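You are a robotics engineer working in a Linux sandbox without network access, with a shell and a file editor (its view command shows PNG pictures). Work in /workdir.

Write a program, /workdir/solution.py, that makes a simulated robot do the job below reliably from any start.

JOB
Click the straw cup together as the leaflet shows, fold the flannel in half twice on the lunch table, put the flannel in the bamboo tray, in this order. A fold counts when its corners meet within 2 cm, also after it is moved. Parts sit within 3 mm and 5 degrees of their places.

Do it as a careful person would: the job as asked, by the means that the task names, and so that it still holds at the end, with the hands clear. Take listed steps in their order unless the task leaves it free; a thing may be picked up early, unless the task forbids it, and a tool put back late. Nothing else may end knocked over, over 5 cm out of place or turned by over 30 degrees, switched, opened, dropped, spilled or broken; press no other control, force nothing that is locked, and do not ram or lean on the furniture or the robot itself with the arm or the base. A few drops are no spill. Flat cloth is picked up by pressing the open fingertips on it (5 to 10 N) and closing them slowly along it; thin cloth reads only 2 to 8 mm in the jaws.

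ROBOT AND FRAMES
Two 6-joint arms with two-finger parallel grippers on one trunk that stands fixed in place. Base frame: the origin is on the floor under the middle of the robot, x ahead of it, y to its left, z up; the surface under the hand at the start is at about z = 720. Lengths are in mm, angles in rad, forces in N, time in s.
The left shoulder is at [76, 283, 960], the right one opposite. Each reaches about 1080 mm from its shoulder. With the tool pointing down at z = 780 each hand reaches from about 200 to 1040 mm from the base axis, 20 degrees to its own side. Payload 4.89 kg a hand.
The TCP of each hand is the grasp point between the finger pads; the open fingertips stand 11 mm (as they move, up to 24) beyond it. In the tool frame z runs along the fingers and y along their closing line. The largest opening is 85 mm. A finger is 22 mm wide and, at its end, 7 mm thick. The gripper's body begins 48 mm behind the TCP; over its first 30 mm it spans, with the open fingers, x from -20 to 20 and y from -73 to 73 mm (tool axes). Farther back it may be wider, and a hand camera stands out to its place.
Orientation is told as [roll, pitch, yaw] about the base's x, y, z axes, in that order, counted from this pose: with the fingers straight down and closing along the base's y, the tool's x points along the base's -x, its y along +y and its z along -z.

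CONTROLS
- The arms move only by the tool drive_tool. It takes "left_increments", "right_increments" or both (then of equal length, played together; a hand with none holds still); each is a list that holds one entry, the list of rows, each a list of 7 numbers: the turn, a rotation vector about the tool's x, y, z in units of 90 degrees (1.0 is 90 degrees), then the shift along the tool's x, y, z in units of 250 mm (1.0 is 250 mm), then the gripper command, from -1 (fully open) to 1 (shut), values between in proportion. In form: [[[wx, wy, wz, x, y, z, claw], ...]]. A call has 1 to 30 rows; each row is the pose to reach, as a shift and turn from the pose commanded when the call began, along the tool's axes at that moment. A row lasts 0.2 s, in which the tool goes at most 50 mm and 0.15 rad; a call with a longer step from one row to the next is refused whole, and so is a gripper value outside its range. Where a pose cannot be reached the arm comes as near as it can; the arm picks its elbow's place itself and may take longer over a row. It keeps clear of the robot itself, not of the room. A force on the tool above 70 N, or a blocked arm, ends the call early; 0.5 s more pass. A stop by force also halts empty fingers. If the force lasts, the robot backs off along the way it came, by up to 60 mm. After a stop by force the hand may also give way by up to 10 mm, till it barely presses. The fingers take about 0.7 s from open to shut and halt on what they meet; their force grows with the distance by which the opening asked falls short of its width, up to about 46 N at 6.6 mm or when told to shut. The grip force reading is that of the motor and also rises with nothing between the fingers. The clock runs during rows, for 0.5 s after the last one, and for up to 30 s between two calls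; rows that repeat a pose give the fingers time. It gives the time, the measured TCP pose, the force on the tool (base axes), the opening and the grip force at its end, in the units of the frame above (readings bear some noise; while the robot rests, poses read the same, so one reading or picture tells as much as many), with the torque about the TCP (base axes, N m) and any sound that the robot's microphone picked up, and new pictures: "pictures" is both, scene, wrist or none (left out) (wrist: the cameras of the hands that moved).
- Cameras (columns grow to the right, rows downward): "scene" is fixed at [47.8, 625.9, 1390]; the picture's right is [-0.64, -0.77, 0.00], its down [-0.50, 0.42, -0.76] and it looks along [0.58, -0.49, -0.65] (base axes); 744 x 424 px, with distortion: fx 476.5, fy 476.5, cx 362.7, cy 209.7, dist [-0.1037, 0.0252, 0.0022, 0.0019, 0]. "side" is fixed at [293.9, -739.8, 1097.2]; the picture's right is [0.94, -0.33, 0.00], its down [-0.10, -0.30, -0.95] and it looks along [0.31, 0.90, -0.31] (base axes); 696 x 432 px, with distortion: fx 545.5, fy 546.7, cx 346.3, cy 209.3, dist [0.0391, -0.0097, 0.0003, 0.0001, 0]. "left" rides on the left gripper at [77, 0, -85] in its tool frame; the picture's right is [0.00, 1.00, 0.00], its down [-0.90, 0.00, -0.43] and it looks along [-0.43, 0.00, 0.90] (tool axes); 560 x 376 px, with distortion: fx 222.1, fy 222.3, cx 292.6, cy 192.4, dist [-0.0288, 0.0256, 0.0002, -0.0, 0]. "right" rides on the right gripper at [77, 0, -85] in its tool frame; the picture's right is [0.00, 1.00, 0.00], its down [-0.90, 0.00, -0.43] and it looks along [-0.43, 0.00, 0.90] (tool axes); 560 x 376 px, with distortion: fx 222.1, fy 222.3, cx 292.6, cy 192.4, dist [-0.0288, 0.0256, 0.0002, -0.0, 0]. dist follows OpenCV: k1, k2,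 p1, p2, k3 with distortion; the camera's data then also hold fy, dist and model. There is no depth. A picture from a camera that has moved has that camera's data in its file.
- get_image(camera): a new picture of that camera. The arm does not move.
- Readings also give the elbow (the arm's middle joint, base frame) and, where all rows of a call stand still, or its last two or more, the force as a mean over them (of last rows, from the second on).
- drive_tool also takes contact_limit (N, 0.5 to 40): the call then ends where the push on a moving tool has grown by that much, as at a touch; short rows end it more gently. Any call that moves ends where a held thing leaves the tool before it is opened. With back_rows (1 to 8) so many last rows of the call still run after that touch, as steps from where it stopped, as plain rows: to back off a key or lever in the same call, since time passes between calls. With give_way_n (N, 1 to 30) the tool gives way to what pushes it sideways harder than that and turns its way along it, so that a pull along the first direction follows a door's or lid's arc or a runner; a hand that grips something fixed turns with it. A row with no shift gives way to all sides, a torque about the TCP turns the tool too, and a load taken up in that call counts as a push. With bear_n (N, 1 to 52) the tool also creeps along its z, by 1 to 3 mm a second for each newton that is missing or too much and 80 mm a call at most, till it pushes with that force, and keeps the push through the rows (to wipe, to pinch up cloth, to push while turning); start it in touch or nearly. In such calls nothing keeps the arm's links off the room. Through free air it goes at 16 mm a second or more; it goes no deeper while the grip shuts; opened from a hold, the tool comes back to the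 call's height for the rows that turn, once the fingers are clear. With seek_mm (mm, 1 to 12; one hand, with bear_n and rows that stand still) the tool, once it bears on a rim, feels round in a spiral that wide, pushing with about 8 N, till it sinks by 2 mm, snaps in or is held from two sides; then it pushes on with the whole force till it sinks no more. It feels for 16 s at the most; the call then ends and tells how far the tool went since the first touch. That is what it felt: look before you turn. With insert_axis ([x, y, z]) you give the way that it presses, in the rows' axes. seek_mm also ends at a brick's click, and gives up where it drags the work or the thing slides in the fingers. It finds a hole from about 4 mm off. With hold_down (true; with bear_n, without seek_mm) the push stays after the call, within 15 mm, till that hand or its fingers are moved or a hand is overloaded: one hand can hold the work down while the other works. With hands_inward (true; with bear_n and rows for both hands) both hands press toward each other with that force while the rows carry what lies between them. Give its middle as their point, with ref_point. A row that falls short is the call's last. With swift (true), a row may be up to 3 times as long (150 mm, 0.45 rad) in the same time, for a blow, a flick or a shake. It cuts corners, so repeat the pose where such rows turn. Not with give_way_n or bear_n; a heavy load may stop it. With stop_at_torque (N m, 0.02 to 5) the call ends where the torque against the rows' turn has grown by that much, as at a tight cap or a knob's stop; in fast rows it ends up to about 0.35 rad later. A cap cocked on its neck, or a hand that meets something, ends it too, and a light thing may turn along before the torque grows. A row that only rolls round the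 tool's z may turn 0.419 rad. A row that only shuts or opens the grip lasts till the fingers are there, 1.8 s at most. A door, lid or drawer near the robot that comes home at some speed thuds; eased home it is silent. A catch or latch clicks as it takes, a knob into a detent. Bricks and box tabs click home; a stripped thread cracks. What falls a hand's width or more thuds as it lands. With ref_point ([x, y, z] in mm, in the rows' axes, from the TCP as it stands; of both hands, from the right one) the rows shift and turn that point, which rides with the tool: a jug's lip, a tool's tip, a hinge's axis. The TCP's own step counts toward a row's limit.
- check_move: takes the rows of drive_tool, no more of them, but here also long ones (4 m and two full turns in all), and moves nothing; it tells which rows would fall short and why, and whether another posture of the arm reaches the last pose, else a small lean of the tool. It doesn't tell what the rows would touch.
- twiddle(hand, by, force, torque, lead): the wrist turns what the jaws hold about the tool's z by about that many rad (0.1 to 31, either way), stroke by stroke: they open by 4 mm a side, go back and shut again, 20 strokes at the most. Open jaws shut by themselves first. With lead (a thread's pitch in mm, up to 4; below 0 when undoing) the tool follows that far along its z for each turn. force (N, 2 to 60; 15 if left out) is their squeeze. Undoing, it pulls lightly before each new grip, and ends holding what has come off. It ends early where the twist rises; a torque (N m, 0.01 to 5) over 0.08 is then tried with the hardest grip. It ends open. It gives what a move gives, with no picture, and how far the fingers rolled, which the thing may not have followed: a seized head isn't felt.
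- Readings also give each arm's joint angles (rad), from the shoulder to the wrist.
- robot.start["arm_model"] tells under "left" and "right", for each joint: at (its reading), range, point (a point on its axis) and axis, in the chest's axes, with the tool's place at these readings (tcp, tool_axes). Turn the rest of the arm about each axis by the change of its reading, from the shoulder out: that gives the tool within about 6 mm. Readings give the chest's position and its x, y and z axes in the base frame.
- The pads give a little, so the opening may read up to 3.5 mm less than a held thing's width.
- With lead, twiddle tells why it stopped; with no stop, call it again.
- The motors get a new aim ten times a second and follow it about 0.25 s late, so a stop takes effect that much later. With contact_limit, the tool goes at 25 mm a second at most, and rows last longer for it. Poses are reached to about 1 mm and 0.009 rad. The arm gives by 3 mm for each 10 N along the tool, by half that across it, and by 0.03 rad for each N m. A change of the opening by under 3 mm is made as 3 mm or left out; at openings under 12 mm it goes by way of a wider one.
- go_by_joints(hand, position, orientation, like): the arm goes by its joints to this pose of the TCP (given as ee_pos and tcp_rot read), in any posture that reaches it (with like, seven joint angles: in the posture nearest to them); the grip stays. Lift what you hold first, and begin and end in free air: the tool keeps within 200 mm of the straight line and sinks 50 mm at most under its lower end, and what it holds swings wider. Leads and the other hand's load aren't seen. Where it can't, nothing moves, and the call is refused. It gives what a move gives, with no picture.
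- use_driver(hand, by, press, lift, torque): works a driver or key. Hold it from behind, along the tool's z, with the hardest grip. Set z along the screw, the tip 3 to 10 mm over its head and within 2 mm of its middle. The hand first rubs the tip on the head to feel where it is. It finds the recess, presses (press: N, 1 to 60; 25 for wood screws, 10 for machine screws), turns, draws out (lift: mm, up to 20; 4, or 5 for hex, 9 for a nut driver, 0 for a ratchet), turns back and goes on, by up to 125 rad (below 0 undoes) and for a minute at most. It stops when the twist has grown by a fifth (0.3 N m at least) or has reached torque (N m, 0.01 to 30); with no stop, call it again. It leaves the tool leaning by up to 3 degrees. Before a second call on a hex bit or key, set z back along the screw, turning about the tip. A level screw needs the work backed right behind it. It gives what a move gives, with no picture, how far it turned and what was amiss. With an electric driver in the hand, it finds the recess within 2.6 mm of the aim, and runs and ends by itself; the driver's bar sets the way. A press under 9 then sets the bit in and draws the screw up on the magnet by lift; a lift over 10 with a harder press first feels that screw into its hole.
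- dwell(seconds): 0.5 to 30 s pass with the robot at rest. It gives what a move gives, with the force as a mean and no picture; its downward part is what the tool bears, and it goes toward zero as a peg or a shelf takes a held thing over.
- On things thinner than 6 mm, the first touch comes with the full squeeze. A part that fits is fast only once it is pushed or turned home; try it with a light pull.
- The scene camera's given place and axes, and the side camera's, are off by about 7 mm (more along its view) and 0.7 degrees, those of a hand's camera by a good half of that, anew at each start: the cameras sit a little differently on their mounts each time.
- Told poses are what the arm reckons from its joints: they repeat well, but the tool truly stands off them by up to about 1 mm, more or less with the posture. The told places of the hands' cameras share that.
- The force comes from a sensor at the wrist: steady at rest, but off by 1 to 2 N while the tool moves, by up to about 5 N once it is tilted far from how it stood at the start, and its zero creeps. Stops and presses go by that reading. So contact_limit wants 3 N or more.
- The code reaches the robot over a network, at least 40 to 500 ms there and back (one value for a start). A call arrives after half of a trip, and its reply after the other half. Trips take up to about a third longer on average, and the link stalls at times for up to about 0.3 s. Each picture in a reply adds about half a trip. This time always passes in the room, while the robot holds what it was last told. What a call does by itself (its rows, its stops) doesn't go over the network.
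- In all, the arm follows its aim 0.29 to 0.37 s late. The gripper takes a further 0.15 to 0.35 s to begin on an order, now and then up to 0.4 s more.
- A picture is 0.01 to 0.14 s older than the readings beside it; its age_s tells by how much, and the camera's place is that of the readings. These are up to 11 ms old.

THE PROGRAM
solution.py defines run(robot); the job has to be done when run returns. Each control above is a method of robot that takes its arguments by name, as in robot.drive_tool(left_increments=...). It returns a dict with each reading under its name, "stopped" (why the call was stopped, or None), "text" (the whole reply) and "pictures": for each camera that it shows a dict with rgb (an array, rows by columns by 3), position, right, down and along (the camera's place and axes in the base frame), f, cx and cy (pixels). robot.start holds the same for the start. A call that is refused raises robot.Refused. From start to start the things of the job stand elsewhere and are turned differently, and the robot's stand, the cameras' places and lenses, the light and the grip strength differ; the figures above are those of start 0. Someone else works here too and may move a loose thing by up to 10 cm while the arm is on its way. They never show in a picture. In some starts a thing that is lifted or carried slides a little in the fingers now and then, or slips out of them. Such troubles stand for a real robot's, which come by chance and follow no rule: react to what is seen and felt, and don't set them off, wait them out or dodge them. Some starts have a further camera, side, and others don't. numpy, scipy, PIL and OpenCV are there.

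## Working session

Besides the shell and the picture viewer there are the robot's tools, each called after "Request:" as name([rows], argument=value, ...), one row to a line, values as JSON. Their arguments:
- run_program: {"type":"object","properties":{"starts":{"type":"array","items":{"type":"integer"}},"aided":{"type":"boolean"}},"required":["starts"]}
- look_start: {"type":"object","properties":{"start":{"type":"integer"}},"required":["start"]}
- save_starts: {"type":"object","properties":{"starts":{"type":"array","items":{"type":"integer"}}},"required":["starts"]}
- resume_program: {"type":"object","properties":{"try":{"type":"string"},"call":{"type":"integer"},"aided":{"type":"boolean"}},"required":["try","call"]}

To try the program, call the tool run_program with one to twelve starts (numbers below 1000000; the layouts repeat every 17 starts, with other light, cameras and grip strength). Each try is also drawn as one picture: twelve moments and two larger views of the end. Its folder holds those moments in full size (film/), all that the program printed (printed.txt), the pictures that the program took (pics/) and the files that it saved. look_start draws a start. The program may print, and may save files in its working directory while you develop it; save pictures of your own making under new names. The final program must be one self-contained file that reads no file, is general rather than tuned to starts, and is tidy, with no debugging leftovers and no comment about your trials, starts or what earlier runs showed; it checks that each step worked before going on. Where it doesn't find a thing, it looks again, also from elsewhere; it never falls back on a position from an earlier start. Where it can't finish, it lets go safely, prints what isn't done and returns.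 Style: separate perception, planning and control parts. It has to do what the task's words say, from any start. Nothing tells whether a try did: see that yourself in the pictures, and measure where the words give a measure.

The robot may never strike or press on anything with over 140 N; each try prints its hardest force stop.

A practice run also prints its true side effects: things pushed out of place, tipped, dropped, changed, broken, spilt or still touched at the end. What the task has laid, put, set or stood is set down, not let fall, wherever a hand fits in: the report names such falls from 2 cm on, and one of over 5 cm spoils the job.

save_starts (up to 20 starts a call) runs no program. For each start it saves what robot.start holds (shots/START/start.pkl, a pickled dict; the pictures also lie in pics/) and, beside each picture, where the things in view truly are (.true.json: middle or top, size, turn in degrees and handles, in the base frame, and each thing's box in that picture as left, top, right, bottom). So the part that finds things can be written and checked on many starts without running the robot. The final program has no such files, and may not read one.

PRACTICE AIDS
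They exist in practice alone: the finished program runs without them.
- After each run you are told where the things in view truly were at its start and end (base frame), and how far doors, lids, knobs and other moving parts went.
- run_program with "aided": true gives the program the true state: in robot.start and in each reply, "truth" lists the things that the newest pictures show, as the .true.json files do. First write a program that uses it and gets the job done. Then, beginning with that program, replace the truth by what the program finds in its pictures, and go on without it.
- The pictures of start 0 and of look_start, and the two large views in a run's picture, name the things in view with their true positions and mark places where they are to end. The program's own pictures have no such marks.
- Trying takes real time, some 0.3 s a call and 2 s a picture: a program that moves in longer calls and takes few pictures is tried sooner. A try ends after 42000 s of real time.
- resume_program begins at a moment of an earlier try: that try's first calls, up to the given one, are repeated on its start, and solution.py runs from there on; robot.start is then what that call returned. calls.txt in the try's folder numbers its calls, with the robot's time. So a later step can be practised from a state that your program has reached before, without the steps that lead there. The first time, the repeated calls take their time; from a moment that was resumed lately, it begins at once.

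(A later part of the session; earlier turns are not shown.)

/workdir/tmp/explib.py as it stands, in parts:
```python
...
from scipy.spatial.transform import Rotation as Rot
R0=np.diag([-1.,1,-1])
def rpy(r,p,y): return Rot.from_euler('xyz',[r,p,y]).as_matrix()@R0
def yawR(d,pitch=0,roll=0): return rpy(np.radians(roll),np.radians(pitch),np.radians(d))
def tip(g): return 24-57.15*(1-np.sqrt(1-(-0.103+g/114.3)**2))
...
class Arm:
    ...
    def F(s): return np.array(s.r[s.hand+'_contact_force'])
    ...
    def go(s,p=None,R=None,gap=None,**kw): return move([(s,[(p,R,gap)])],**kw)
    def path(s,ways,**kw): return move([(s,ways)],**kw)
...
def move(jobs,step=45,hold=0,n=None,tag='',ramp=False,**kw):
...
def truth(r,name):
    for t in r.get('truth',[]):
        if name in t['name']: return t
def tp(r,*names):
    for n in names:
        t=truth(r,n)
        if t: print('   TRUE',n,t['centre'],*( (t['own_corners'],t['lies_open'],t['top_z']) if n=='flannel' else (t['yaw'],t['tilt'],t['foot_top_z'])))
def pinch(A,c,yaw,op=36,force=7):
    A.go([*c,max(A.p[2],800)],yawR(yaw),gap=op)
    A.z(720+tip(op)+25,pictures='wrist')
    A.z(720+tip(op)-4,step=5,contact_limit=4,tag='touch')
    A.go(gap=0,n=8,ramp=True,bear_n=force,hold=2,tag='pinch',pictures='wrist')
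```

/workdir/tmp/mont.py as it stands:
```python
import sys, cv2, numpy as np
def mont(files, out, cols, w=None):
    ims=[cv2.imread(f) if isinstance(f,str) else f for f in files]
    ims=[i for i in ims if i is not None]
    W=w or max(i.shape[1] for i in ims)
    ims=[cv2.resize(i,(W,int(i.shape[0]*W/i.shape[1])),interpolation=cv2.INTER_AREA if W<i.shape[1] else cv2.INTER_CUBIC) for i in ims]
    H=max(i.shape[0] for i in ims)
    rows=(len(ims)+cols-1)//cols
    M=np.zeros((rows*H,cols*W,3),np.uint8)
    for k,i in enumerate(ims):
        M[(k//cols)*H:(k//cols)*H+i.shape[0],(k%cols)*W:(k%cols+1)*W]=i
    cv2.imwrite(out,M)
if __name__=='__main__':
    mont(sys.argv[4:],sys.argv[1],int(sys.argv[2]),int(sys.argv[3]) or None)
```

View /workdir/tmp/a.png

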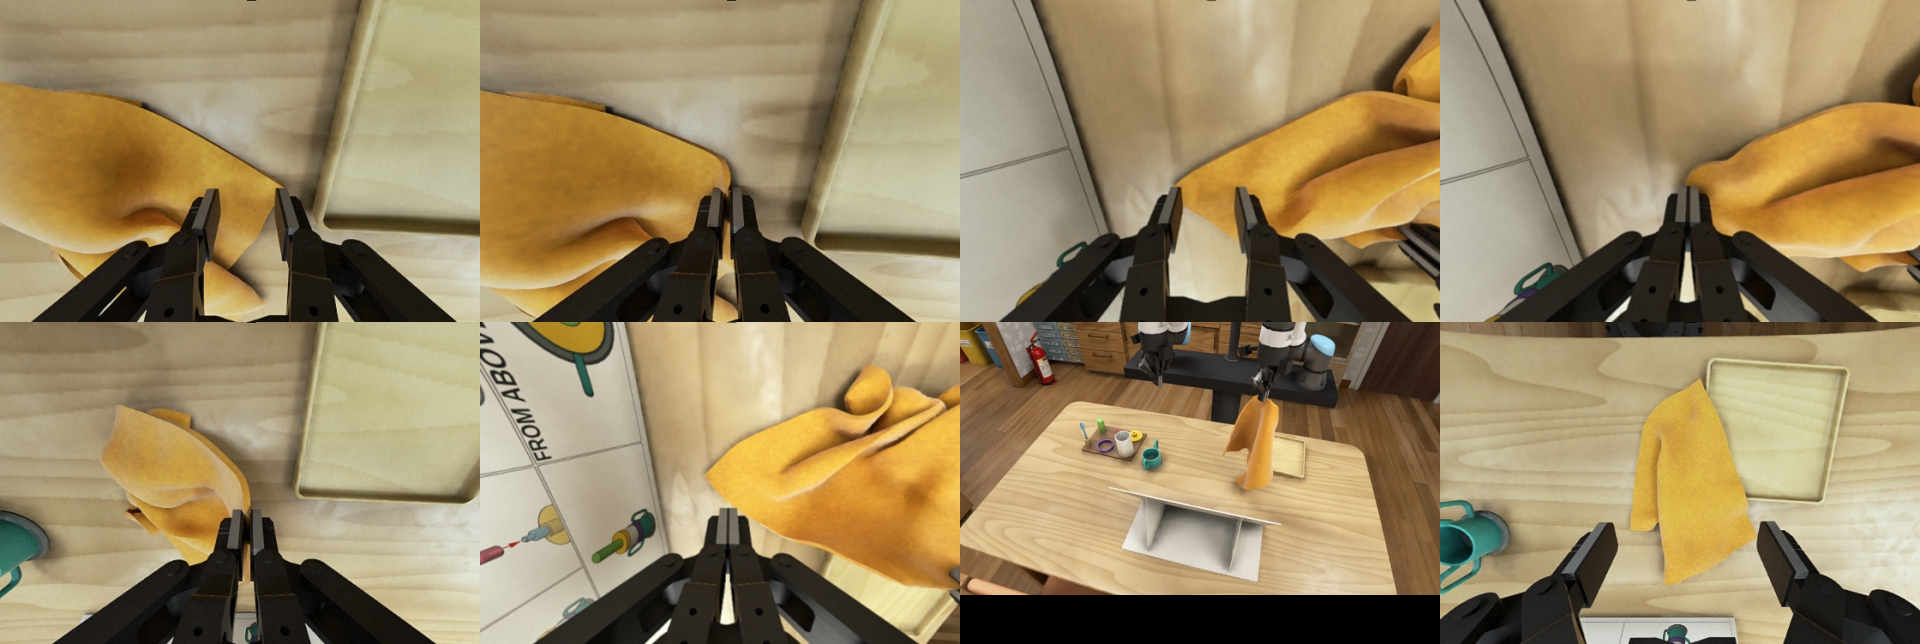

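```bash
cd /workdir; python3 - <<'E'
s=open('tmp/explib.py').read()
s=s[:s.index('def pinch(')]
s=s.replace("R0=np.diag","import builtins\ndef print(*a,**k):\n    with open('log.txt','a') as f: builtins.print(*a,file=f)\nR0=np.diag")
s+='''
def unit(v): v=np.array(v,float); return v/np.linalg.norm(v)
def yaw_for(n,near=0):
    y=np.degrees(np.arctan2(-n[0],n[1]))
    return near+(y-near+90)%180-90
def pinch(jobs,op,din,force,rows,look=None):
    """jobs: (arm, corner xy, inward dir, yaw)"""
    cs=[np.array(c)+unit(n)*(din-op/2) for a,c,n,y in jobs]
    move([(a,[([*a.p[:2],max(a.p[2],800)],None,op),([*c,820],yawR(y)),([*c,735+tip(op)],)]) for (a,_,_,y),c in zip(jobs,cs)],pictures='wrist',tag='above')
    for a,_,_,_ in jobs:
        a.z(718+tip(op),step=4,contact_limit=3.5,tag='touch')
    z=[a.m[2]-0.3*(force-max(a.F[2],0))-0.3*max(a.F[2],0) for a,_,_,_ in jobs]
    gs=list(np.linspace(op,14,rows+1))+[0]
    r=move([(a,[([*a.p[:2],z0-0.5],None,op),([*a.p[:2],z0],None,op)]+[([*a.p[:2],z0+tip(g)-tip(op)+0.05*i],None,g) for i,g in enumerate(gs)]) for (a,_,_,_),z0 in zip(jobs,z)],hold=1,tag='close')
    r=move([(a,[([*a.p[:2],790],)]) for a,_,_,_ in jobs],step=15,pictures='wrist',tag='lift'); tp(r,'flannel')
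    ok=[r[a.hand+'_finger_gap']>1 for a,_,_,_ in jobs]
    print('PINCH',op,din,force,rows,[r[a.hand+'_finger_gap'] for a,_,_,_ in jobs])
    return ok,r
def corners(r): return np.array(truth(r,'flannel')['own_corners'])[:,:2]
'''
open('tmp/explib.py','w').write(s)
E
cat tmp/explib.py > solution.py; cat >> solution.py <<'E'
def run(robot):
    rng=np.random.default_rng(int(abs(robot.start['pictures']['scene']['rgb'].astype(int).sum())))
    def params():
        op,din=[(44,36),(44,30),(60,45),(60,36),(60,70),(50,42)][rng.integers(6)]
        return op,din,[6,10][rng.integers(2)],[1,5][rng.integers(2)]
    t0=time.time()
    L=Arm(robot,'left');R=Arm(robot,'right'); r=robot.start
    cx,cy,_=truth(r,'lunch table')['top']
    R.go([680,cy+30,900]); r=robot.start
    for A,k,n,near in((R,2,(-1,-.1),90),(L,3,(-.1,-1),0)):
        for i in range(4):
            P=params(); ok,r=pinch([(A,corners(r)[k],n,yaw_for(n,near))],*P)
            if ok[0]: break
        else: return
        if A is R: R.z(765)
    ym=cy+55; xm=cx-150
    r=move([(L,[([*L.p[:2],880],),([xm,ym+115,1070],yawR(-70))]),(R,[([*R.p[:2],880],),([xm,ym-115,1070],yawR(70))])],step=30,pictures='both',tag='up'); tp(r,'flannel')
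    r=move([(L,[([xm,ym+160,1070],)]),(R,[([xm,ym-160,1070],)])],step=3,contact_limit=3.5,pictures='both',tag='stretch'); tp(r,'flannel')
    yl,yr=L.p[1]-5,R.p[1]+5
    if rng.integers(2):
        W=[(cx-370,1070),(cx-370,1020),(cx-310,930),(cx-180,800),(cx-100,765),(cx-60,753)]; yy=45; print('LAY away')
    else:
        W=[(cx-30,1070),(cx-30,1020),(cx-90,930),(cx-220,800),(cx-300,765),(cx-340,753)]; yy=135; print('LAY toward')
    r=move([(L,[([x,yl,z],yawR(-90+(90-yy)*i/5)) for i,(x,z) in enumerate(W)]),(R,[([x,yr,z],yawR(90-(90-yy)*i/5)) for i,(x,z) in enumerate(W)])],step=25,pictures='both',tag='lay'); tp(r,'flannel')
    r=move([(A,[(None,None,30),(A.p+[0,0,1],),(A.p+[0,0,2],),(A.p+[0,0,3],),(A.p+[0,0,50],),([cx-190,A.p[1],930],yawR(0,15),85)]) for A in(L,R)],pictures='both',tag='release'); tp(r,'flannel')
    C=corners(r); print('SIDES',np.linalg.norm(C-np.roll(C,1,0),axis=1).round(),time.time()-t0)
    if truth(r,'flannel')['lies_open']<0.85: return
    m=C.mean(0); near=sorted(np.argsort(C[:,0])[:2],key=lambda k:-C[k,1]); far=sorted(np.argsort(C[:,0])[2:],key=lambda k:-C[k,1])
    P=params(); jobs=[(A,C[k],m-C[k],yaw_for(m-C[k],0)) for A,k in zip((L,R),near)]
    ok,r=pinch(jobs,*P)
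    for j,o in zip(jobs,ok):
        for i in range(3):
            if o: break
            k=near[jobs.index(j)]; (o,),r=pinch([(j[0],corners(r)[k],j[2],j[3])],*P)
    C2=corners(r); ways=[]
    for (A,c,n,y),k,sg in zip(jobs,far,(1,-1)):
        a=A.p[:2]; b=C2[k]+unit(m-C[k])*(P[1]/2); w=[]
        for s in np.linspace(0,1,9)[1:]:
            w.append(([*(a+(b-a)*(1-np.cos(np.pi*s))/2),758+max(32*(1-s),105*np.sin(np.pi*s))],yawR(y+sg*(90*s if sg*y<0 else -90*s)*(1))))
        ways.append((A,w))
    print('yaws',[j[3] for j in jobs])
    ways=[(A,[(p,yawR(j[3]+sg*90*s)) for (p,_),s in zip(w,np.linspace(0,1,9)[1:])]) for (A,w),j,sg in zip(ways,jobs,(1,-1))]
    r=move(ways,step=25,pictures='both',tag='fold'); tp(r,'flannel')
    r=move([(A,[(None,None,30),(A.p+[0,0,1],),(A.p+[0,0,2],),(A.p+[0,0,3],),(A.p+[0,0,50],),([cx-150,A.p[1],930],yawR(0,15),85)]) for A in(L,R)],pictures='both',tag='release'); tp(r,'flannel')
    print('DONE',time.time()-t0)
E
```

```text
(no output)
```

Request:
run_program(starts=[9,26,43,60,77,94,111,128], aided=true)

```text
start 9: the program ran to its end; ended at 131 s after 45 calls; force stops 0; side effects: cloth tray was pushed out of place; picture: runs/005_start9/film.png
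truly, at the start (base frame, mm): two-handled cup holder middle [707.0, -201.0, 756.0], turned -3.0 degrees; white cup liner middle [687.0, -318.0, 773.0], turned -92.0 degrees; purple name band middle [681.0, -414.0, 735.0], turned -92.0 degrees; blue straw middle [686.0, -491.0, 790.0], turned -92.0 degrees; yellow cup lid middle [597.0, -318.0, 742.0], turned -92.0 degrees; pink mouthpiece middle [589.0, -402.0, 743.0], turned -92.0 degrees; green straw cover middle [592.0, -472.0, 762.0], turned -92.0 degrees; flannel middle [645.0, 45.0, 738.0], its own corners [[549.0, 57.0, 723.0], [632.0, -17.0, 723.0], [821.0, 77.0, 723.0], [611.0, 152.0, 725.0]], 38% lying open; lunch table top [800.0, -50.0, 720.0], turned -180.0 degrees; cloth tray top [546.0, 285.0, 725.0], turned -93.0 degrees; cup parts board middle [640.0, -394.0, 742.0], turned -92.0 degrees; bamboo tray middle [546.0, 285.0, 729.0], turned -93.0 degrees; straw cup leaflet middle [978.0, 37.0, 853.0], turned -90.0 degrees
truly, at the end (base frame, mm): two-handled cup holder middle [707.0, -201.0, 756.0], turned -3.0 degrees; white cup liner middle [687.0, -318.0, 773.0], turned -92.0 degrees; purple name band middle [681.0, -414.0, 735.0], turned -92.0 degrees; blue straw middle [686.0, -491.0, 790.0], turned -92.0 degrees; yellow cup lid middle [597.0, -318.0, 742.0], turned -92.0 degrees; pink mouthpiece middle [589.0, -402.0, 743.0], turned -92.0 degrees; green straw cover middle [592.0, -472.0, 762.0], turned -92.0 degrees; flannel middle [671.0, -10.0, 726.0], its own corners [[711.0, 146.0, 723.0], [781.0, -136.0, 724.0], [760.0, -130.0, 723.0], [676.0, 147.0, 730.0]], 55% lying open; lunch table top [800.0, -50.0, 720.0], turned -180.0 degrees; cloth tray top [757.0, 273.0, 725.0], turned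 -135.0 degrees; bamboo tray middle [757.0, 273.0, 729.0], turned -135.0 degrees; cup parts board middle [640.0, -394.0, 742.0], turned -92.0 degrees; straw cup leaflet middle [978.0, 37.0, 853.0], turned -90.0 degrees

start 26: the program ran to its end; ended at 93 s after 29 calls; force stops 0; side effects: none; picture: runs/005_start26/film.png
truly, at the start (base frame, mm): two-handled cup holder middle [707.0, -201.0, 756.0], turned -3.0 degrees; white cup liner middle [687.0, -318.0, 773.0], turned -92.0 degrees; purple name band middle [681.0, -414.0, 735.0], turned -92.0 degrees; blue straw middle [686.0, -491.0, 790.0], turned -92.0 degrees; yellow cup lid middle [597.0, -318.0, 742.0], turned -92.0 degrees; pink mouthpiece middle [589.0, -403.0, 743.0], turned -92.0 degrees; green straw cover middle [592.0, -473.0, 762.0], turned -92.0 degrees; flannel middle [645.0, 45.0, 738.0], its own corners [[549.0, 57.0, 723.0], [632.0, -17.0, 723.0], [821.0, 76.0, 723.0], [611.0, 151.0, 725.0]], 38% lying open; lunch table top [800.0, -50.0, 720.0], turned 180.0 degrees; cloth tray top [546.0, 285.0, 725.0], turned -93.0 degrees; cup parts board middle [639.0, -394.0, 742.0], turned -92.0 degrees; bamboo tray middle [546.0, 285.0, 729.0], turned -93.0 degrees
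truly, at the end (base frame, mm): two-handled cup holder middle [707.0, -201.0, 756.0], turned -3.0 degrees; white cup liner middle [687.0, -318.0, 773.0], turned -92.0 degrees; purple name band middle [681.0, -414.0, 735.0], turned -92.0 degrees; blue straw middle [686.0, -491.0, 790.0], turned -92.0 degrees; yellow cup lid middle [597.0, -318.0, 742.0], turned -92.0 degrees; pink mouthpiece middle [589.0, -403.0, 743.0], turned -92.0 degrees; green straw cover middle [592.0, -473.0, 762.0], turned -92.0 degrees; flannel middle [685.0, 21.0, 726.0], its own corners [[761.0, 164.0, 728.0], [760.0, -121.0, 732.0], [736.0, -129.0, 723.0], [735.0, 160.0, 723.0]], 51% lying open; lunch table top [800.0, -50.0, 720.0], turned 180.0 degrees; cloth tray top [546.0, 286.0, 725.0], turned -94.0 degrees; bamboo tray middle [546.0, 286.0, 729.0], turned -94.0 degrees; cup parts board middle [639.0, -394.0, 742.0], turned -92.0 degrees; straw cup leaflet middle [978.0, 36.0, 853.0], turned -90.0 degrees

start 43: the program ran to its end; ended at 46 s after 14 calls; force stops 0; side effects: none; picture: runs/005_start43/film.png
truly, at the start (base frame, mm): two-handled cup holder middle [707.0, -201.0, 756.0], turned -3.0 degrees; white cup liner middle [687.0, -318.0, 773.0], turned -92.0 degrees; purple name band middle [681.0, -414.0, 735.0], turned -92.0 degrees; blue straw middle [686.0, -491.0, 790.0], turned -92.0 degrees; yellow cup lid middle [597.0, -318.0, 742.0], turned -92.0 degrees; pink mouthpiece middle [589.0, -402.0, 743.0], turned -92.0 degrees; green straw cover middle [592.0, -472.0, 762.0], turned -92.0 degrees; flannel middle [645.0, 45.0, 738.0], its own corners [[549.0, 57.0, 723.0], [632.0, -17.0, 723.0], [821.0, 77.0, 723.0], [611.0,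 152.0, 725.0]], 38% lying open; lunch table top [800.0, -50.0, 720.0], turned -180.0 degrees; cloth tray top [546.0, 285.0, 725.0], turned -93.0 degrees; bamboo tray middle [546.0, 285.0, 729.0], turned -93.0 degrees; cup parts board middle [640.0, -394.0, 742.0], turned -92.0 degrees; straw cup leaflet middle [978.0, 37.0, 853.0], turned -90.0 degrees
truly, at the end (base frame, mm): two-handled cup holder middle [707.0, -201.0, 756.0], turned -3.0 degrees; white cup liner middle [687.0, -318.0, 773.0], turned -92.0 degrees; purple name band middle [681.0, -414.0, 735.0], turned -92.0 degrees; blue straw middle [686.0, -491.0, 790.0], turned -92.0 degrees; yellow cup lid middle [597.0, -318.0, 742.0], turned -92.0 degrees; pink mouthpiece middle [589.0, -402.0, 743.0], turned -92.0 degrees; green straw cover middle [592.0, -472.0, 762.0], turned -92.0 degrees; flannel middle [767.0, 140.0, 740.0], its own corners [[777.0, 221.0, 738.0], [772.0, 108.0, 723.0], [732.0, 60.0, 723.0], [671.0, 111.0, 723.0]], 26% lying open; lunch table top [800.0, -50.0, 720.0], turned -180.0 degrees; cloth tray top [546.0, 285.0, 725.0], turned -93.0 degrees; bamboo tray middle [546.0, 285.0, 729.0], turned -93.0 degrees; cup parts board middle [640.0, -394.0, 742.0], turned -92.0 degrees; straw cup leaflet middle [978.0, 37.0, 853.0], turned -90.0 degrees

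start 60: the program ran to its end; ended at 102 s after 29 calls; force stops 0; side effects: none; picture: runs/005_start60/film.png
truly, at the start (base frame, mm): two-handled cup holder middle [707.0, -201.0, 756.0], turned -3.0 degrees; white cup liner middle [687.0, -318.0, 773.0], turned -92.0 degrees; purple name band middle [681.0, -414.0, 735.0], turned -92.0 degrees; blue straw middle [686.0, -491.0, 790.0], turned -92.0 degrees; yellow cup lid middle [597.0, -318.0, 742.0], turned -92.0 degrees; pink mouthpiece middle [589.0, -402.0, 743.0], turned -92.0 degrees; green straw cover middle [592.0, -472.0, 762.0], turned -92.0 degrees; flannel middle [645.0, 45.0, 738.0], its own corners [[549.0, 57.0, 723.0], [632.0, -17.0, 723.0], [821.0, 77.0, 723.0], [611.0, 152.0, 725.0]], 38% lying open; lunch table top [800.0, -50.0, 720.0], turned -180.0 degrees; cloth tray top [546.0, 285.0, 725.0], turned -93.0 degrees; cup parts board middle [640.0, -394.0, 742.0], turned -92.0 degrees; bamboo tray middle [546.0, 285.0, 729.0], turned -93.0 degrees
truly, at the end (base frame, mm): two-handled cup holder middle [707.0, -201.0, 756.0], turned -3.0 degrees; white cup liner middle [687.0, -318.0, 773.0], turned -92.0 degrees; purple name band middle [681.0, -414.0, 735.0], turned -92.0 degrees; blue straw middle [686.0, -491.0, 790.0], turned -92.0 degrees; yellow cup lid middle [597.0, -318.0, 742.0], turned -92.0 degrees; pink mouthpiece middle [589.0, -402.0, 743.0], turned -92.0 degrees; green straw cover middle [592.0, -472.0, 762.0], turned -92.0 degrees; flannel middle [695.0, -7.0, 727.0], its own corners [[747.0, 136.0, 746.0], [771.0, -142.0, 723.0], [735.0, -145.0, 723.0], [741.0, 140.0, 730.0]], 50% lying open; lunch table top [800.0, -50.0, 720.0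], turned -180.0 degrees; cloth tray top [546.0, 285.0, 725.0], turned -93.0 degrees; bamboo tray middle [546.0, 285.0, 729.0], turned -93.0 degrees; cup parts board middle [640.0, -394.0, 742.0], turned -92.0 degrees; straw cup leaflet middle [978.0, 37.0, 853.0], turned -90.0 degrees

start 77: the program ran to its end; ended at 88 s after 25 calls; force stops 0; side effects: none; picture: runs/005_start77/film.png
truly, at the start (base frame, mm): two-handled cup holder middle [707.0, -201.0, 756.0], turned -3.0 degrees; white cup liner middle [687.0, -318.0, 773.0], turned -92.0 degrees; purple name band middle [681.0, -414.0, 735.0], turned -92.0 degrees; blue straw middle [686.0, -491.0, 790.0], turned -92.0 degrees; yellow cup lid middle [597.0, -318.0, 742.0], turned -92.0 degrees; pink mouthpiece middle [589.0, -402.0, 743.0], turned -92.0 degrees; green straw cover middle [592.0, -472.0, 762.0], turned -92.0 degrees; flannel middle [645.0, 45.0, 738.0], its own corners [[549.0, 57.0, 723.0], [632.0, -17.0, 723.0], [821.0, 77.0, 723.0], [611.0, 152.0, 725.0]], 38% lying open; lunch table top [800.0, -50.0, 720.0], turned -180.0 degrees; cloth tray top [546.0, 285.0, 725.0], turned -93.0 degrees; cup parts board middle [640.0, -394.0, 742.0], turned -92.0 degrees; bamboo tray middle [546.0, 285.0, 729.0], turned -93.0 degrees
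truly, at the end (base frame, mm): two-handled cup holder middle [707.0, -201.0, 756.0], turned -3.0 degrees; white cup liner middle [687.0, -318.0, 773.0], turned -92.0 degrees; purple name band middle [681.0, -414.0, 735.0], turned -92.0 degrees; blue straw middle [686.0, -491.0, 790.0], turned -92.0 degrees; yellow cup lid middle [597.0, -318.0, 742.0], turned -92.0 degrees; pink mouthpiece middle [589.0, -402.0, 743.0], turned -92.0 degrees; green straw cover middle [592.0, -472.0, 762.0], turned -92.0 degrees; flannel middle [643.0, -24.0, 725.0], its own corners [[559.0, 92.0, 729.0], [628.0, -179.0, 728.0], [801.0, -131.0, 723.0], [733.0, 153.0, 730.0]], 81% lying open; lunch table top [800.0, -50.0, 720.0], turned -180.0 degrees; cloth tray top [546.0, 285.0, 725.0], turned -93.0 degrees; bamboo tray middle [546.0, 285.0, 729.0], turned -93.0 degrees; cup parts board middle [640.0, -394.0, 742.0], turned -92.0 degrees; straw cup leaflet middle [978.0, 37.0, 853.0], turned -90.0 degrees

start 94: the program ran to its end; ended at 66 s after 22 calls; force stops 0; side effects: none; picture: runs/005_start94/film.png
truly, at the start (base frame, mm): two-handled cup holder middle [707.0, -201.0, 756.0], turned -3.0 degrees; white cup liner middle [687.0, -318.0, 773.0], turned -92.0 degrees; purple name band middle [681.0, -414.0, 735.0], turned -92.0 degrees; blue straw middle [686.0, -491.0, 790.0], turned -92.0 degrees; yellow cup lid middle [597.0, -318.0, 742.0], turned -92.0 degrees; pink mouthpiece middle [589.0, -402.0, 743.0], turned -92.0 degrees; green straw cover middle [592.0, -472.0, 762.0], turned -92.0 degrees; flannel middle [645.0, 45.0, 738.0], its own corners [[549.0, 57.0, 723.0], [632.0, -17.0, 723.0], [821.0, 77.0, 723.0], [611.0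, 152.0, 725.0]], 38% lying open; lunch table top [800.0, -50.0, 720.0], turned -180.0 degrees; cloth tray top [546.0, 285.0, 725.0], turned -93.0 degrees; bamboo tray middle [546.0, 285.0, 729.0], turned -93.0 degrees; cup parts board middle [640.0, -394.0, 742.0], turned -92.0 degrees; straw cup leaflet middle [978.0, 37.0, 853.0], turned -90.0 degrees
truly, at the end (base frame, mm): two-handled cup holder middle [707.0, -201.0, 756.0], turned -3.0 degrees; white cup liner middle [687.0, -318.0, 773.0], turned -92.0 degrees; purple name band middle [681.0, -414.0, 735.0], turned -92.0 degrees; blue straw middle [686.0, -491.0, 790.0], turned -92.0 degrees; yellow cup lid middle [597.0, -318.0, 742.0], turned -92.0 degrees; pink mouthpiece middle [589.0, -402.0, 743.0], turned -92.0 degrees; green straw cover middle [592.0, -472.0, 762.0], turned -92.0 degrees; flannel middle [765.0, 141.0, 740.0], its own corners [[670.0, 173.0, 726.0], [776.0, 95.0, 723.0], [770.0, 49.0, 723.0], [682.0, 179.0, 734.0]], 26% lying open; lunch table top [800.0, -50.0, 720.0], turned -180.0 degrees; cloth tray top [546.0, 285.0, 725.0], turned -93.0 degrees; bamboo tray middle [546.0, 285.0, 729.0], turned -93.0 degrees; cup parts board middle [640.0, -394.0, 742.0], turned -92.0 degrees; straw cup leaflet middle [978.0, 37.0, 853.0], turned -90.0 degrees

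start 111: the program ran to its end; ended at 98 s after 37 calls; force stops 0; side effects: cloth tray was pushed out of place; picture: runs/005_start111/film.png
truly, at the start (base frame, mm): two-handled cup holder middle [707.0, -201.0, 756.0], turned -3.0 degrees; white cup liner middle [687.0, -318.0, 773.0], turned -92.0 degrees; purple name band middle [681.0, -414.0, 735.0], turned -92.0 degrees; blue straw middle [686.0, -491.0, 790.0], turned -92.0 degrees; yellow cup lid middle [597.0, -318.0, 742.0], turned -92.0 degrees; pink mouthpiece middle [589.0, -402.0, 743.0], turned -92.0 degrees; green straw cover middle [592.0, -472.0, 762.0], turned -92.0 degrees; flannel middle [645.0, 45.0, 738.0], its own corners [[549.0, 57.0, 723.0], [632.0, -17.0, 723.0], [821.0, 77.0, 723.0], [611.0, 152.0, 725.0]], 38% lying open; lunch table top [800.0, -50.0, 720.0], turned -180.0 degrees; cloth tray top [546.0, 285.0, 725.0], turned -93.0 degrees; cup parts board middle [640.0, -394.0, 742.0], turned -92.0 degrees; bamboo tray middle [546.0, 285.0, 729.0], turned -93.0 degrees; straw cup leaflet middle [978.0, 37.0, 853.0], turned -90.0 degrees
truly, at the end (base frame, mm): two-handled cup holder middle [707.0, -201.0, 756.0], turned -3.0 degrees; white cup liner middle [687.0, -318.0, 773.0], turned -92.0 degrees; purple name band middle [681.0, -414.0, 735.0], turned -92.0 degrees; blue straw middle [686.0, -491.0, 790.0], turned -92.0 degrees; yellow cup lid middle [597.0, -318.0, 742.0], turned -92.0 degrees; pink mouthpiece middle [589.0, -402.0, 743.0], turned -92.0 degrees; green straw cover middle [592.0, -472.0, 762.0], turned -92.0 degrees; flannel middle [703.0, 7.0, 729.0], its own corners [[755.0, 152.0, 752.0], [773.0, -130.0, 735.0], [770.0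, -138.0, 723.0], [749.0, 148.0, 736.0]], 51% lying open; lunch table top [800.0, -50.0, 720.0], turned -180.0 degrees; cloth tray top [726.0, 239.0, 725.0], turned -131.0 degrees; bamboo tray middle [726.0, 239.0, 729.0], turned -131.0 degrees; cup parts board middle [640.0, -394.0, 742.0], turned -92.0 degrees; straw cup leaflet middle [978.0, 37.0, 853.0], turned -90.0 degrees

start 128: the program ran to its end; ended at 88 s after 29 calls; force stops 0; side effects: cloth tray was pushed out of place; picture: runs/005_start128/film.png
truly, at the start (base frame, mm): two-handled cup holder middle [707.0, -201.0, 756.0], turned -3.0 degrees; white cup liner middle [687.0, -318.0, 773.0], turned -92.0 degrees; purple name band middle [681.0, -414.0, 735.0], turned -92.0 degrees; blue straw middle [686.0, -491.0, 790.0], turned -92.0 degrees; yellow cup lid middle [597.0, -318.0, 742.0], turned -92.0 degrees; pink mouthpiece middle [589.0, -403.0, 743.0], turned -92.0 degrees; green straw cover middle [592.0, -473.0, 762.0], turned -92.0 degrees; flannel middle [645.0, 45.0, 738.0], its own corners [[549.0, 57.0, 723.0], [632.0, -17.0, 723.0], [821.0, 76.0, 723.0], [611.0, 151.0, 725.0]], 38% lying open; lunch table top [800.0, -50.0, 720.0], turned 180.0 degrees; cloth tray top [546.0, 285.0, 725.0], turned -93.0 degrees; bamboo tray middle [546.0, 285.0, 729.0], turned -93.0 degrees; cup parts board middle [639.0, -394.0, 742.0], turned -92.0 degrees; straw cup leaflet middle [978.0, 36.0, 853.0], turned -90.0 degrees
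truly, at the end (base frame, mm): two-handled cup holder middle [707.0, -201.0, 756.0], turned -3.0 degrees; white cup liner middle [687.0, -318.0, 773.0], turned -92.0 degrees; purple name band middle [681.0, -414.0, 735.0], turned -92.0 degrees; blue straw middle [686.0, -491.0, 790.0], turned -92.0 degrees; yellow cup lid middle [597.0, -318.0, 742.0], turned -92.0 degrees; pink mouthpiece middle [589.0, -403.0, 743.0], turned -92.0 degrees; green straw cover middle [592.0, -473.0, 762.0], turned -92.0 degrees; flannel middle [692.0, 11.0, 727.0], its own corners [[763.0, 136.0, 766.0], [762.0, -134.0, 723.0], [750.0, -127.0, 723.0], [739.0, 134.0, 734.0]], 52% lying open; lunch table top [800.0, -50.0, 720.0], turned 180.0 degrees; cloth tray top [761.0, 263.0, 725.0], turned -134.0 degrees; bamboo tray middle [761.0, 263.0, 729.0], turned -134.0 degrees; cup parts board middle [639.0, -394.0, 742.0], turned -92.0 degrees; straw cup leaflet middle [984.0, 37.0, 853.0], turned -92.0 degrees
```

```bash
cd /workdir; ls runs/005_start9; for d in runs/005*; do echo $d; grep -E '^(PINCH|LAY|SIDES|DONE|stretch|yaws)|reach' $d/log.txt | cut -c1-170; grep TRUE $d/log.txt | tail -1; done
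```

```text
calls.txt
film
film.png
log.txt
pics
printed.txt
solution.py
runs/005_start111
PINCH 50 42 10 1 [0.0]
PINCH 60 70 10 1 [4.0]
PINCH 60 36 6 5 [0.0]
PINCH 50 42 6 1 [0.0]
PINCH 44 36 10 5 [8.4]
stretch l [650.0, 165.0, 1070.0] > [649.4, 132.8, 1070.1] [-0.003, -0.01, -1.218] F [-0.3, -3.2, -2.2] g 7.6 45.0 row 7 (left hand): the force on the tool changed by as m
stretch r [650.0, -155.0, 1070.0] > [649.0, -123.3, 1069.3] [0.003, -0.009, 1.216] F [-0.2, 3.8, 0.5] g 4.0 45.1 row 7 (left hand): the force on the tool changed by as mu
LAY away
SIDES [280. 292. 286. 280.] 781.7344715595245
PINCH 44 36 10 1 [0.0, 1.9]
PINCH 44 36 10 1 [2.9]
yaws [np.float64(46.588384076299974), np.float64(-41.498504959185574)]
DONE 1021.0288834571838
   TRUE flannel [703.0, 7.0, 729.0] [[755.0, 152.0, 752.0], [773.0, -130.0, 735.0], [770.0, -138.0, 723.0], [749.0, 148.0, 736.0]] 0.51 753.0
runs/005_start128
PINCH 44 36 6 1 [0.0]
PINCH 50 42 10 5 [4.0]
PINCH 60 36 6 5 [0.0]
PINCH 44 30 10 1 [8.3]
stretch l [650.0, 165.0, 1070.0] > [650.1, 135.0, 1069.3] [-0.008, -0.012, -1.217] F [1.0, -2.5, -1.6] g 8.8 38.7 row 8 (right hand): the force on the tool changed by as 
stretch r [650.0, -155.0, 1070.0] > [649.0, -126.1, 1069.2] [-0.002, -0.012, 1.227] F [0.1, 2.6, 0.1] g 3.5 38.4 row 8 (right hand): the force on the tool changed by as m
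LAY away
SIDES [273. 292. 285. 270.] 623.8531813621521
PINCH 60 70 10 1 [4.0, 4.5]
yaws [np.float64(43.55344431342607), np.float64(-43.74325578194071)]
DONE 848.6136000156403
   TRUE flannel [692.0, 11.0, 727.0] [[763.0, 136.0, 766.0], [762.0, -134.0, 723.0], [750.0, -127.0, 723.0], [739.0, 134.0, 734.0]] 0.52 766.0
runs/005_start26
PINCH 44 36 6 1 [0.0]
PINCH 60 36 6 5 [4.4]
PINCH 44 30 6 5 [0.0]
PINCH 44 36 10 5 [4.1]
stretch l [650.0, 165.0, 1070.0] > [648.6, 142.8, 1069.5] [0.004, -0.007, -1.216] F [0.4, -2.0, -0.7] g 4.1 39.3 row 10 (left hand): the force on the tool changed by as m
stretch r [650.0, -155.0, 1070.0] > [649.6, -131.1, 1069.8] [0.0, 0.0, 1.225] F [-0.3, 1.9, -0.1] g 4.1 5.4 row 10 (left hand): the force on the tool changed by as muc 55
LAY away
SIDES [293. 293. 285. 290.] 563.5020153522491
PINCH 60 45 6 5 [2.7, 3.2]
yaws [np.float64(44.951811803192896), np.float64(-44.245489892370614)]
DONE 798.2050454616547
   TRUE flannel [685.0, 21.0, 726.0] [[761.0, 164.0, 728.0], [760.0, -121.0, 732.0], [736.0, -129.0, 723.0], [735.0, 160.0, 723.0]] 0.51 741.0
runs/005_start43
PINCH 60 45 6 5 [3.6]
PINCH 50 42 10 1 [4.5]
stretch l [650.0, 165.0, 1070.0] > [650.2, 151.6, 1069.0] [-0.002, 0.003, -1.227] F [0.4, -1.7, -0.1] g 4.5 38.3 row 13 (left hand): the force on the tool changed by as m
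stretch r [650.0, -155.0, 1070.0] > [649.7, -142.8, 1069.6] [0.003, -0.007, 1.223] F [0.2, 2.6, -0.6] g 1.1 38.5 row 13 (left hand): the force on the tool changed by as m
LAY toward
SIDES [153. 113.  62.  80.] 412.71026515960693
   TRUE flannel [767.0, 140.0, 740.0] [[777.0, 221.0, 738.0], [772.0, 108.0, 723.0], [732.0, 60.0, 723.0], [671.0, 111.0, 723.0]] 0.26 780.0
runs/005_start60
PINCH 60 70 6 1 [4.2]
PINCH 60 45 6 1 [0.0]
PINCH 44 36 6 5 [5.7]
stretch l [650.0, 165.0, 1070.0] > [650.1, 138.7, 1069.6] [0.004, -0.002, -1.216] F [-0.3, -2.4, -0.2] g 5.7 7.4 row 9 (right hand): the force on the tool changed by as m
stretch r [650.0, -155.0, 1070.0] > [650.6, -129.8, 1069.2] [0.003, -0.005, 1.227] F [0.3, 2.4, 0.3] g 4.2 38.4 row 9 (right hand): the force on the tool changed by as mu
LAY away
SIDES [292. 294. 219. 286.] 571.291255235672
PINCH 50 42 6 5 [0.8, 2.3]
PINCH 50 42 6 5 [4.2]
yaws [np.float64(45.83182219936975), np.float64(-36.119340849479755)]
DONE 979.2584207057953
   TRUE flannel [695.0, -7.0, 727.0] [[747.0, 136.0, 746.0], [771.0, -142.0, 723.0], [735.0, -145.0, 723.0], [741.0, 140.0, 730.0]] 0.5 749.0
runs/005_start77
PINCH 60 70 10 1 [4.0]
PINCH 44 36 10 5 [4.4]
stretch l [650.0, 165.0, 1070.0] > [648.8, 133.1, 1069.8] [0.004, -0.007, -1.22] F [0.9, -1.8, 0.7] g 4.0 44.2 row 7 (left hand): the force on the tool changed by as much
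stretch r [650.0, -155.0, 1070.0] > [649.9, -122.4, 1069.7] [0.006, 0.0, 1.222] F [-0.1, 2.3, -0.2] g 4.0 43.7 row 7 (left hand): the force on the tool changed by as much
LAY away
SIDES [291. 292. 283. 284.] 492.35013699531555
PINCH 44 30 10 5 [0.0, 2.3]
PINCH 44 30 10 5 [2.0]
yaws [np.float64(52.233851594872476), np.float64(-36.62826468201978)]
DONE 795.1377964019775
   TRUE flannel [643.0, -24.0, 725.0] [[559.0, 92.0, 729.0], [628.0, -179.0, 728.0], [801.0, -131.0, 723.0], [733.0, 153.0, 730.0]] 0.81 745.0
runs/005_start9
above r [781.2, 73.0, 753.7] > [765.6, 57.5, 832.8] [0.0, 0.004, 1.407] F [-0.8, -0.2, 0.4] g 60.5 0.1  7.4 14 right hand out of reach, approached as far as the arm can: 
touch r [765.6, 57.5, 736.7] > [765.3, 58.7, 831.1] [0.0, 0.002, 1.407] F [-0.4, -0.5, 0.6] g 60.5 0.1  9.7 7 right hand out of reach, approached as far as the arm can: r
lift r [765.3, 58.7, 790.0] > [765.5, 58.8, 831.2] [0.0, 0.002, 1.405] F [-0.2, -0.4, 0.5] g 0.0 30.6  14.1 5 right hand out of reach, approached as far as the arm can: r
PINCH 60 70 6 5 [0.0]
PINCH 50 42 6 5 [0.0]
PINCH 60 45 10 5 [5.5]
PINCH 60 45 10 5 [0.0]
PINCH 50 42 6 5 [0.0]
PINCH 60 36 10 5 [7.1]
stretch l [650.0, 165.0, 1070.0] > [651.3, 139.6, 1069.3] [-0.014, -0.015, -1.218] F [-0.5, -1.7, -2.6] g 7.1 38.7 row 9 (left hand): the force on the tool changed by as 
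stretch r [650.0, -155.0, 1070.0] > [649.3, -127.1, 1069.4] [0.002, 0.005, 1.215] F [-0.3, 1.3, -0.1] g 5.5 5.0 row 9 (left hand): the force on the tool changed by as muc
LAY away
SIDES [278. 296. 280. 273.] 733.6014196872711
PINCH 60 36 6 1 [0.0, 3.7]
PINCH 60 36 6 1 [0.0]
PINCH 60 36 6 1 [2.8]
yaws [np.float64(46.23914974932862), np.float64(-40.297043784627874)]
DONE 1051.8398034572601
   TRUE flannel [671.0, -10.0, 726.0] [[711.0, 146.0, 723.0], [781.0, -136.0, 724.0], [760.0, -130.0, 723.0], [676.0, 147.0, 730.0]] 0.55 741.0
runs/005_start94
PINCH 44 30 10 5 [2.0]
PINCH 60 45 6 5 [0.0]
PINCH 60 45 10 5 [0.0]
PINCH 44 36 6 5 [4.3]
stretch l [650.0, 165.0, 1070.0] > [650.3, 151.4, 1069.5] [-0.002, 0.0, -1.219] F [0.1, -2.7, -0.2] g 4.1 40.1 row 14 (right hand): the force on the tool changed by as mu
stretch r [650.0, -155.0, 1070.0] > [649.2, -142.5, 1069.1] [0.005, -0.005, 1.225] F [0.6, 2.3, 0.0] g 1.3 41.0 row 14 (right hand): the force on the tool changed by as m
LAY toward
SIDES [ 13. 132.  46. 157.] 476.1335451602936
   TRUE flannel [765.0, 141.0, 740.0] [[670.0, 173.0, 726.0], [776.0, 95.0, 723.0], [770.0, 49.0, 723.0], [682.0, 179.0, 734.0]] 0.26 785.0
```

```bash
cd /workdir; cat > tmp/pinchview.py <<'E'
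import sys,glob,re,cv2,numpy as np
sys.path.insert(0,'tmp')
from mont import mont
d=sys.argv[1]
fs=[f for f in sorted(glob.glob(d+'/pics/*.png')) if '000_' not in f and (len(sys.argv)<3 or re.search(sys.argv[2],f))]
ims=[]
for f in fs:
    im=cv2.imread(f); im=cv2.resize(im,(390,262)); cv2.putText(im,f.split('/')[-1][:-4],(4,16),0,.55,(255,0,0),2); ims.append(im)
mont(ims,'tmp/a.png',5)
E
python3 tmp/pinchview.py runs/005_start111; grep -E '^(above|close|lift|lay|release)' runs/005_start111/log.txt | cut -c1-150 | head -24
```

```text
above r [804.1, 75.3, 755.7] > [804.1, 75.1, 755.9] [0.002, 0.003, 1.672] F [0.1, 0.0, 0.4] g 50.4 0.0  7.0 14 
close r [804.0, 75.2, 745.4] > [804.4, 75.6, 747.9] [-0.002, -0.005, 1.674] F [-0.4, 1.0, 6.4] g 0.0 35.8  12.2 43 
lift r [804.0, 75.2, 790.0] > [803.9, 75.1, 788.6] [0.0, -0.003, 1.674] F [-0.1, 0.2, 0.3] g 0.0 35.9 row 3 (right hand): the held thing left the tool
above r [789.2, 78.0, 753.7] > [789.2, 77.9, 753.7] [0.004, 0.002, 1.674] F [0.3, 0.3, 0.4] g 60.4 0.0  14.9 9 
close r [789.0, 78.3, 745.7] > [789.4, 78.4, 748.2] [0.0, -0.003, 1.668] F [1.3, 1.5, 6.0] g 4.0 45.3  20.4 37 
lift r [789.0, 78.3, 790.0] > [789.5, 77.7, 790.0] [0.004, -0.002, 1.669] F [0.3, -0.1, -0.2] g 4.0 45.5  21.7 17 
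above l [612.4, 146.0, 753.7] > [612.5, 146.9, 756.2] [0.005, 0.003, -0.103] F [-1.4, 0.4, 7.4] g 60.8 2.3  25.6 38 
close l [612.5, 146.5, 759.6] > [612.5, 146.5, 761.6] [0.0, 0.004, -0.103] F [-1.9, 0.3, 6.0] g 0.0 34.9  30.0 49 
lift l [612.5, 146.5, 790.0] > [612.4, 146.6, 782.5] [0.0, 0.004, -0.103] F [-0.1, 0.2, -0.1] g 0.0 33.1 row 3 (left hand): the held thing left the to
above l [609.3, 127.1, 755.7] > [609.7, 127.1, 757.4] [0.002, 0.002, -0.103] F [-0.3, 1.3, 6.3] g 50.9 2.1  32.6 24 
close l [609.7, 127.0, 758.3] > [610.0, 127.1, 761.8] [0.005, -0.002, -0.103] F [0.8, -0.1, 1.4] g 0.0 35.9 row 6 (left hand): the held thing left the
lift l [610.0, 127.1, 790.0] > [609.8, 127.4, 789.6] [0.005, -0.003, -0.103] F [0.1, -0.3, -0.4] g 0.0 36.0  37.6 17 
above l [608.6, 110.1, 756.7] > [609.1, 110.1, 758.2] [0.0, 0.003, -0.102] F [-1.2, 0.2, 5.4] g 44.9 1.2  39.2 21 
close l [608.9, 110.1, 755.9] > [608.5, 110.0, 756.4] [0.0, -0.004, -0.101] F [0.2, 0.0, -1.0] g 7.9 44.7  48.8 111 
lift l [608.9, 110.1, 790.0] > [608.5, 110.1, 789.9] [-0.005, -0.002, -0.097] F [0.1, -0.2, -2.1] g 8.4 44.7  50.2 19 
lay l [740.0, 127.8, 753.0] > [740.8, 129.7, 764.2] [0.005, -0.011, -0.796] F [-8.3, -3.3, 21.4] g 4.0 44.6  62.8 97 
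lay r [740.0, -118.3, 753.0] > [740.3, -119.7, 753.3] [-0.004, 0.005, 0.785] F [-0.2, 3.4, 0.9] g 4.0 44.8  62.8 97 
release l [610.0, 127.8, 930.0] > [609.4, 129.7, 930.3] [0.01, 0.256, -0.002] F [-1.4, 0.2, 0.0] g 85.2 0.0  68.0 45 
release r [610.0, -118.3, 930.0] > [610.0, -119.5, 930.2] [-0.007, 0.26, 0.002] F [-0.1, 1.7, 2.3] g 85.2 0.1  68.0 45 
above l [504.2, 115.4, 756.7] > [504.2, 115.0, 757.0] [0.0, 0.005, 0.82] F [0.1, 0.3, 0.2] g 43.9 0.0  71.4 8 
above r [517.3, -156.5, 756.7] > [517.4, -158.1, 756.9] [-0.003, -0.004, -0.723] F [0.8, 0.3, 0.2] g 43.9 0.0  71.4 8 
close l [504.3, 114.9, 744.9] > [505.4, 114.2, 747.3] [-0.003, 0.005, 0.817] F [0.1, -2.5, 5.9] g 0.0 26.2  77.8 25 
close r [516.8, -158.8, 745.5] > [517.2, -158.4, 747.4] [0.002, -0.005, -0.721] F [-0.1, 1.9, 6.2] g 1.9 44.7  77.8 25 
lift l [504.3, 114.9, 790.0] > [503.5, 115.2, 778.7] [0.002, 0.005, 0.819] F [0.5, -0.8, -0.4] g 0.0 26.2 row 4 (left hand): the held thing left the t
```

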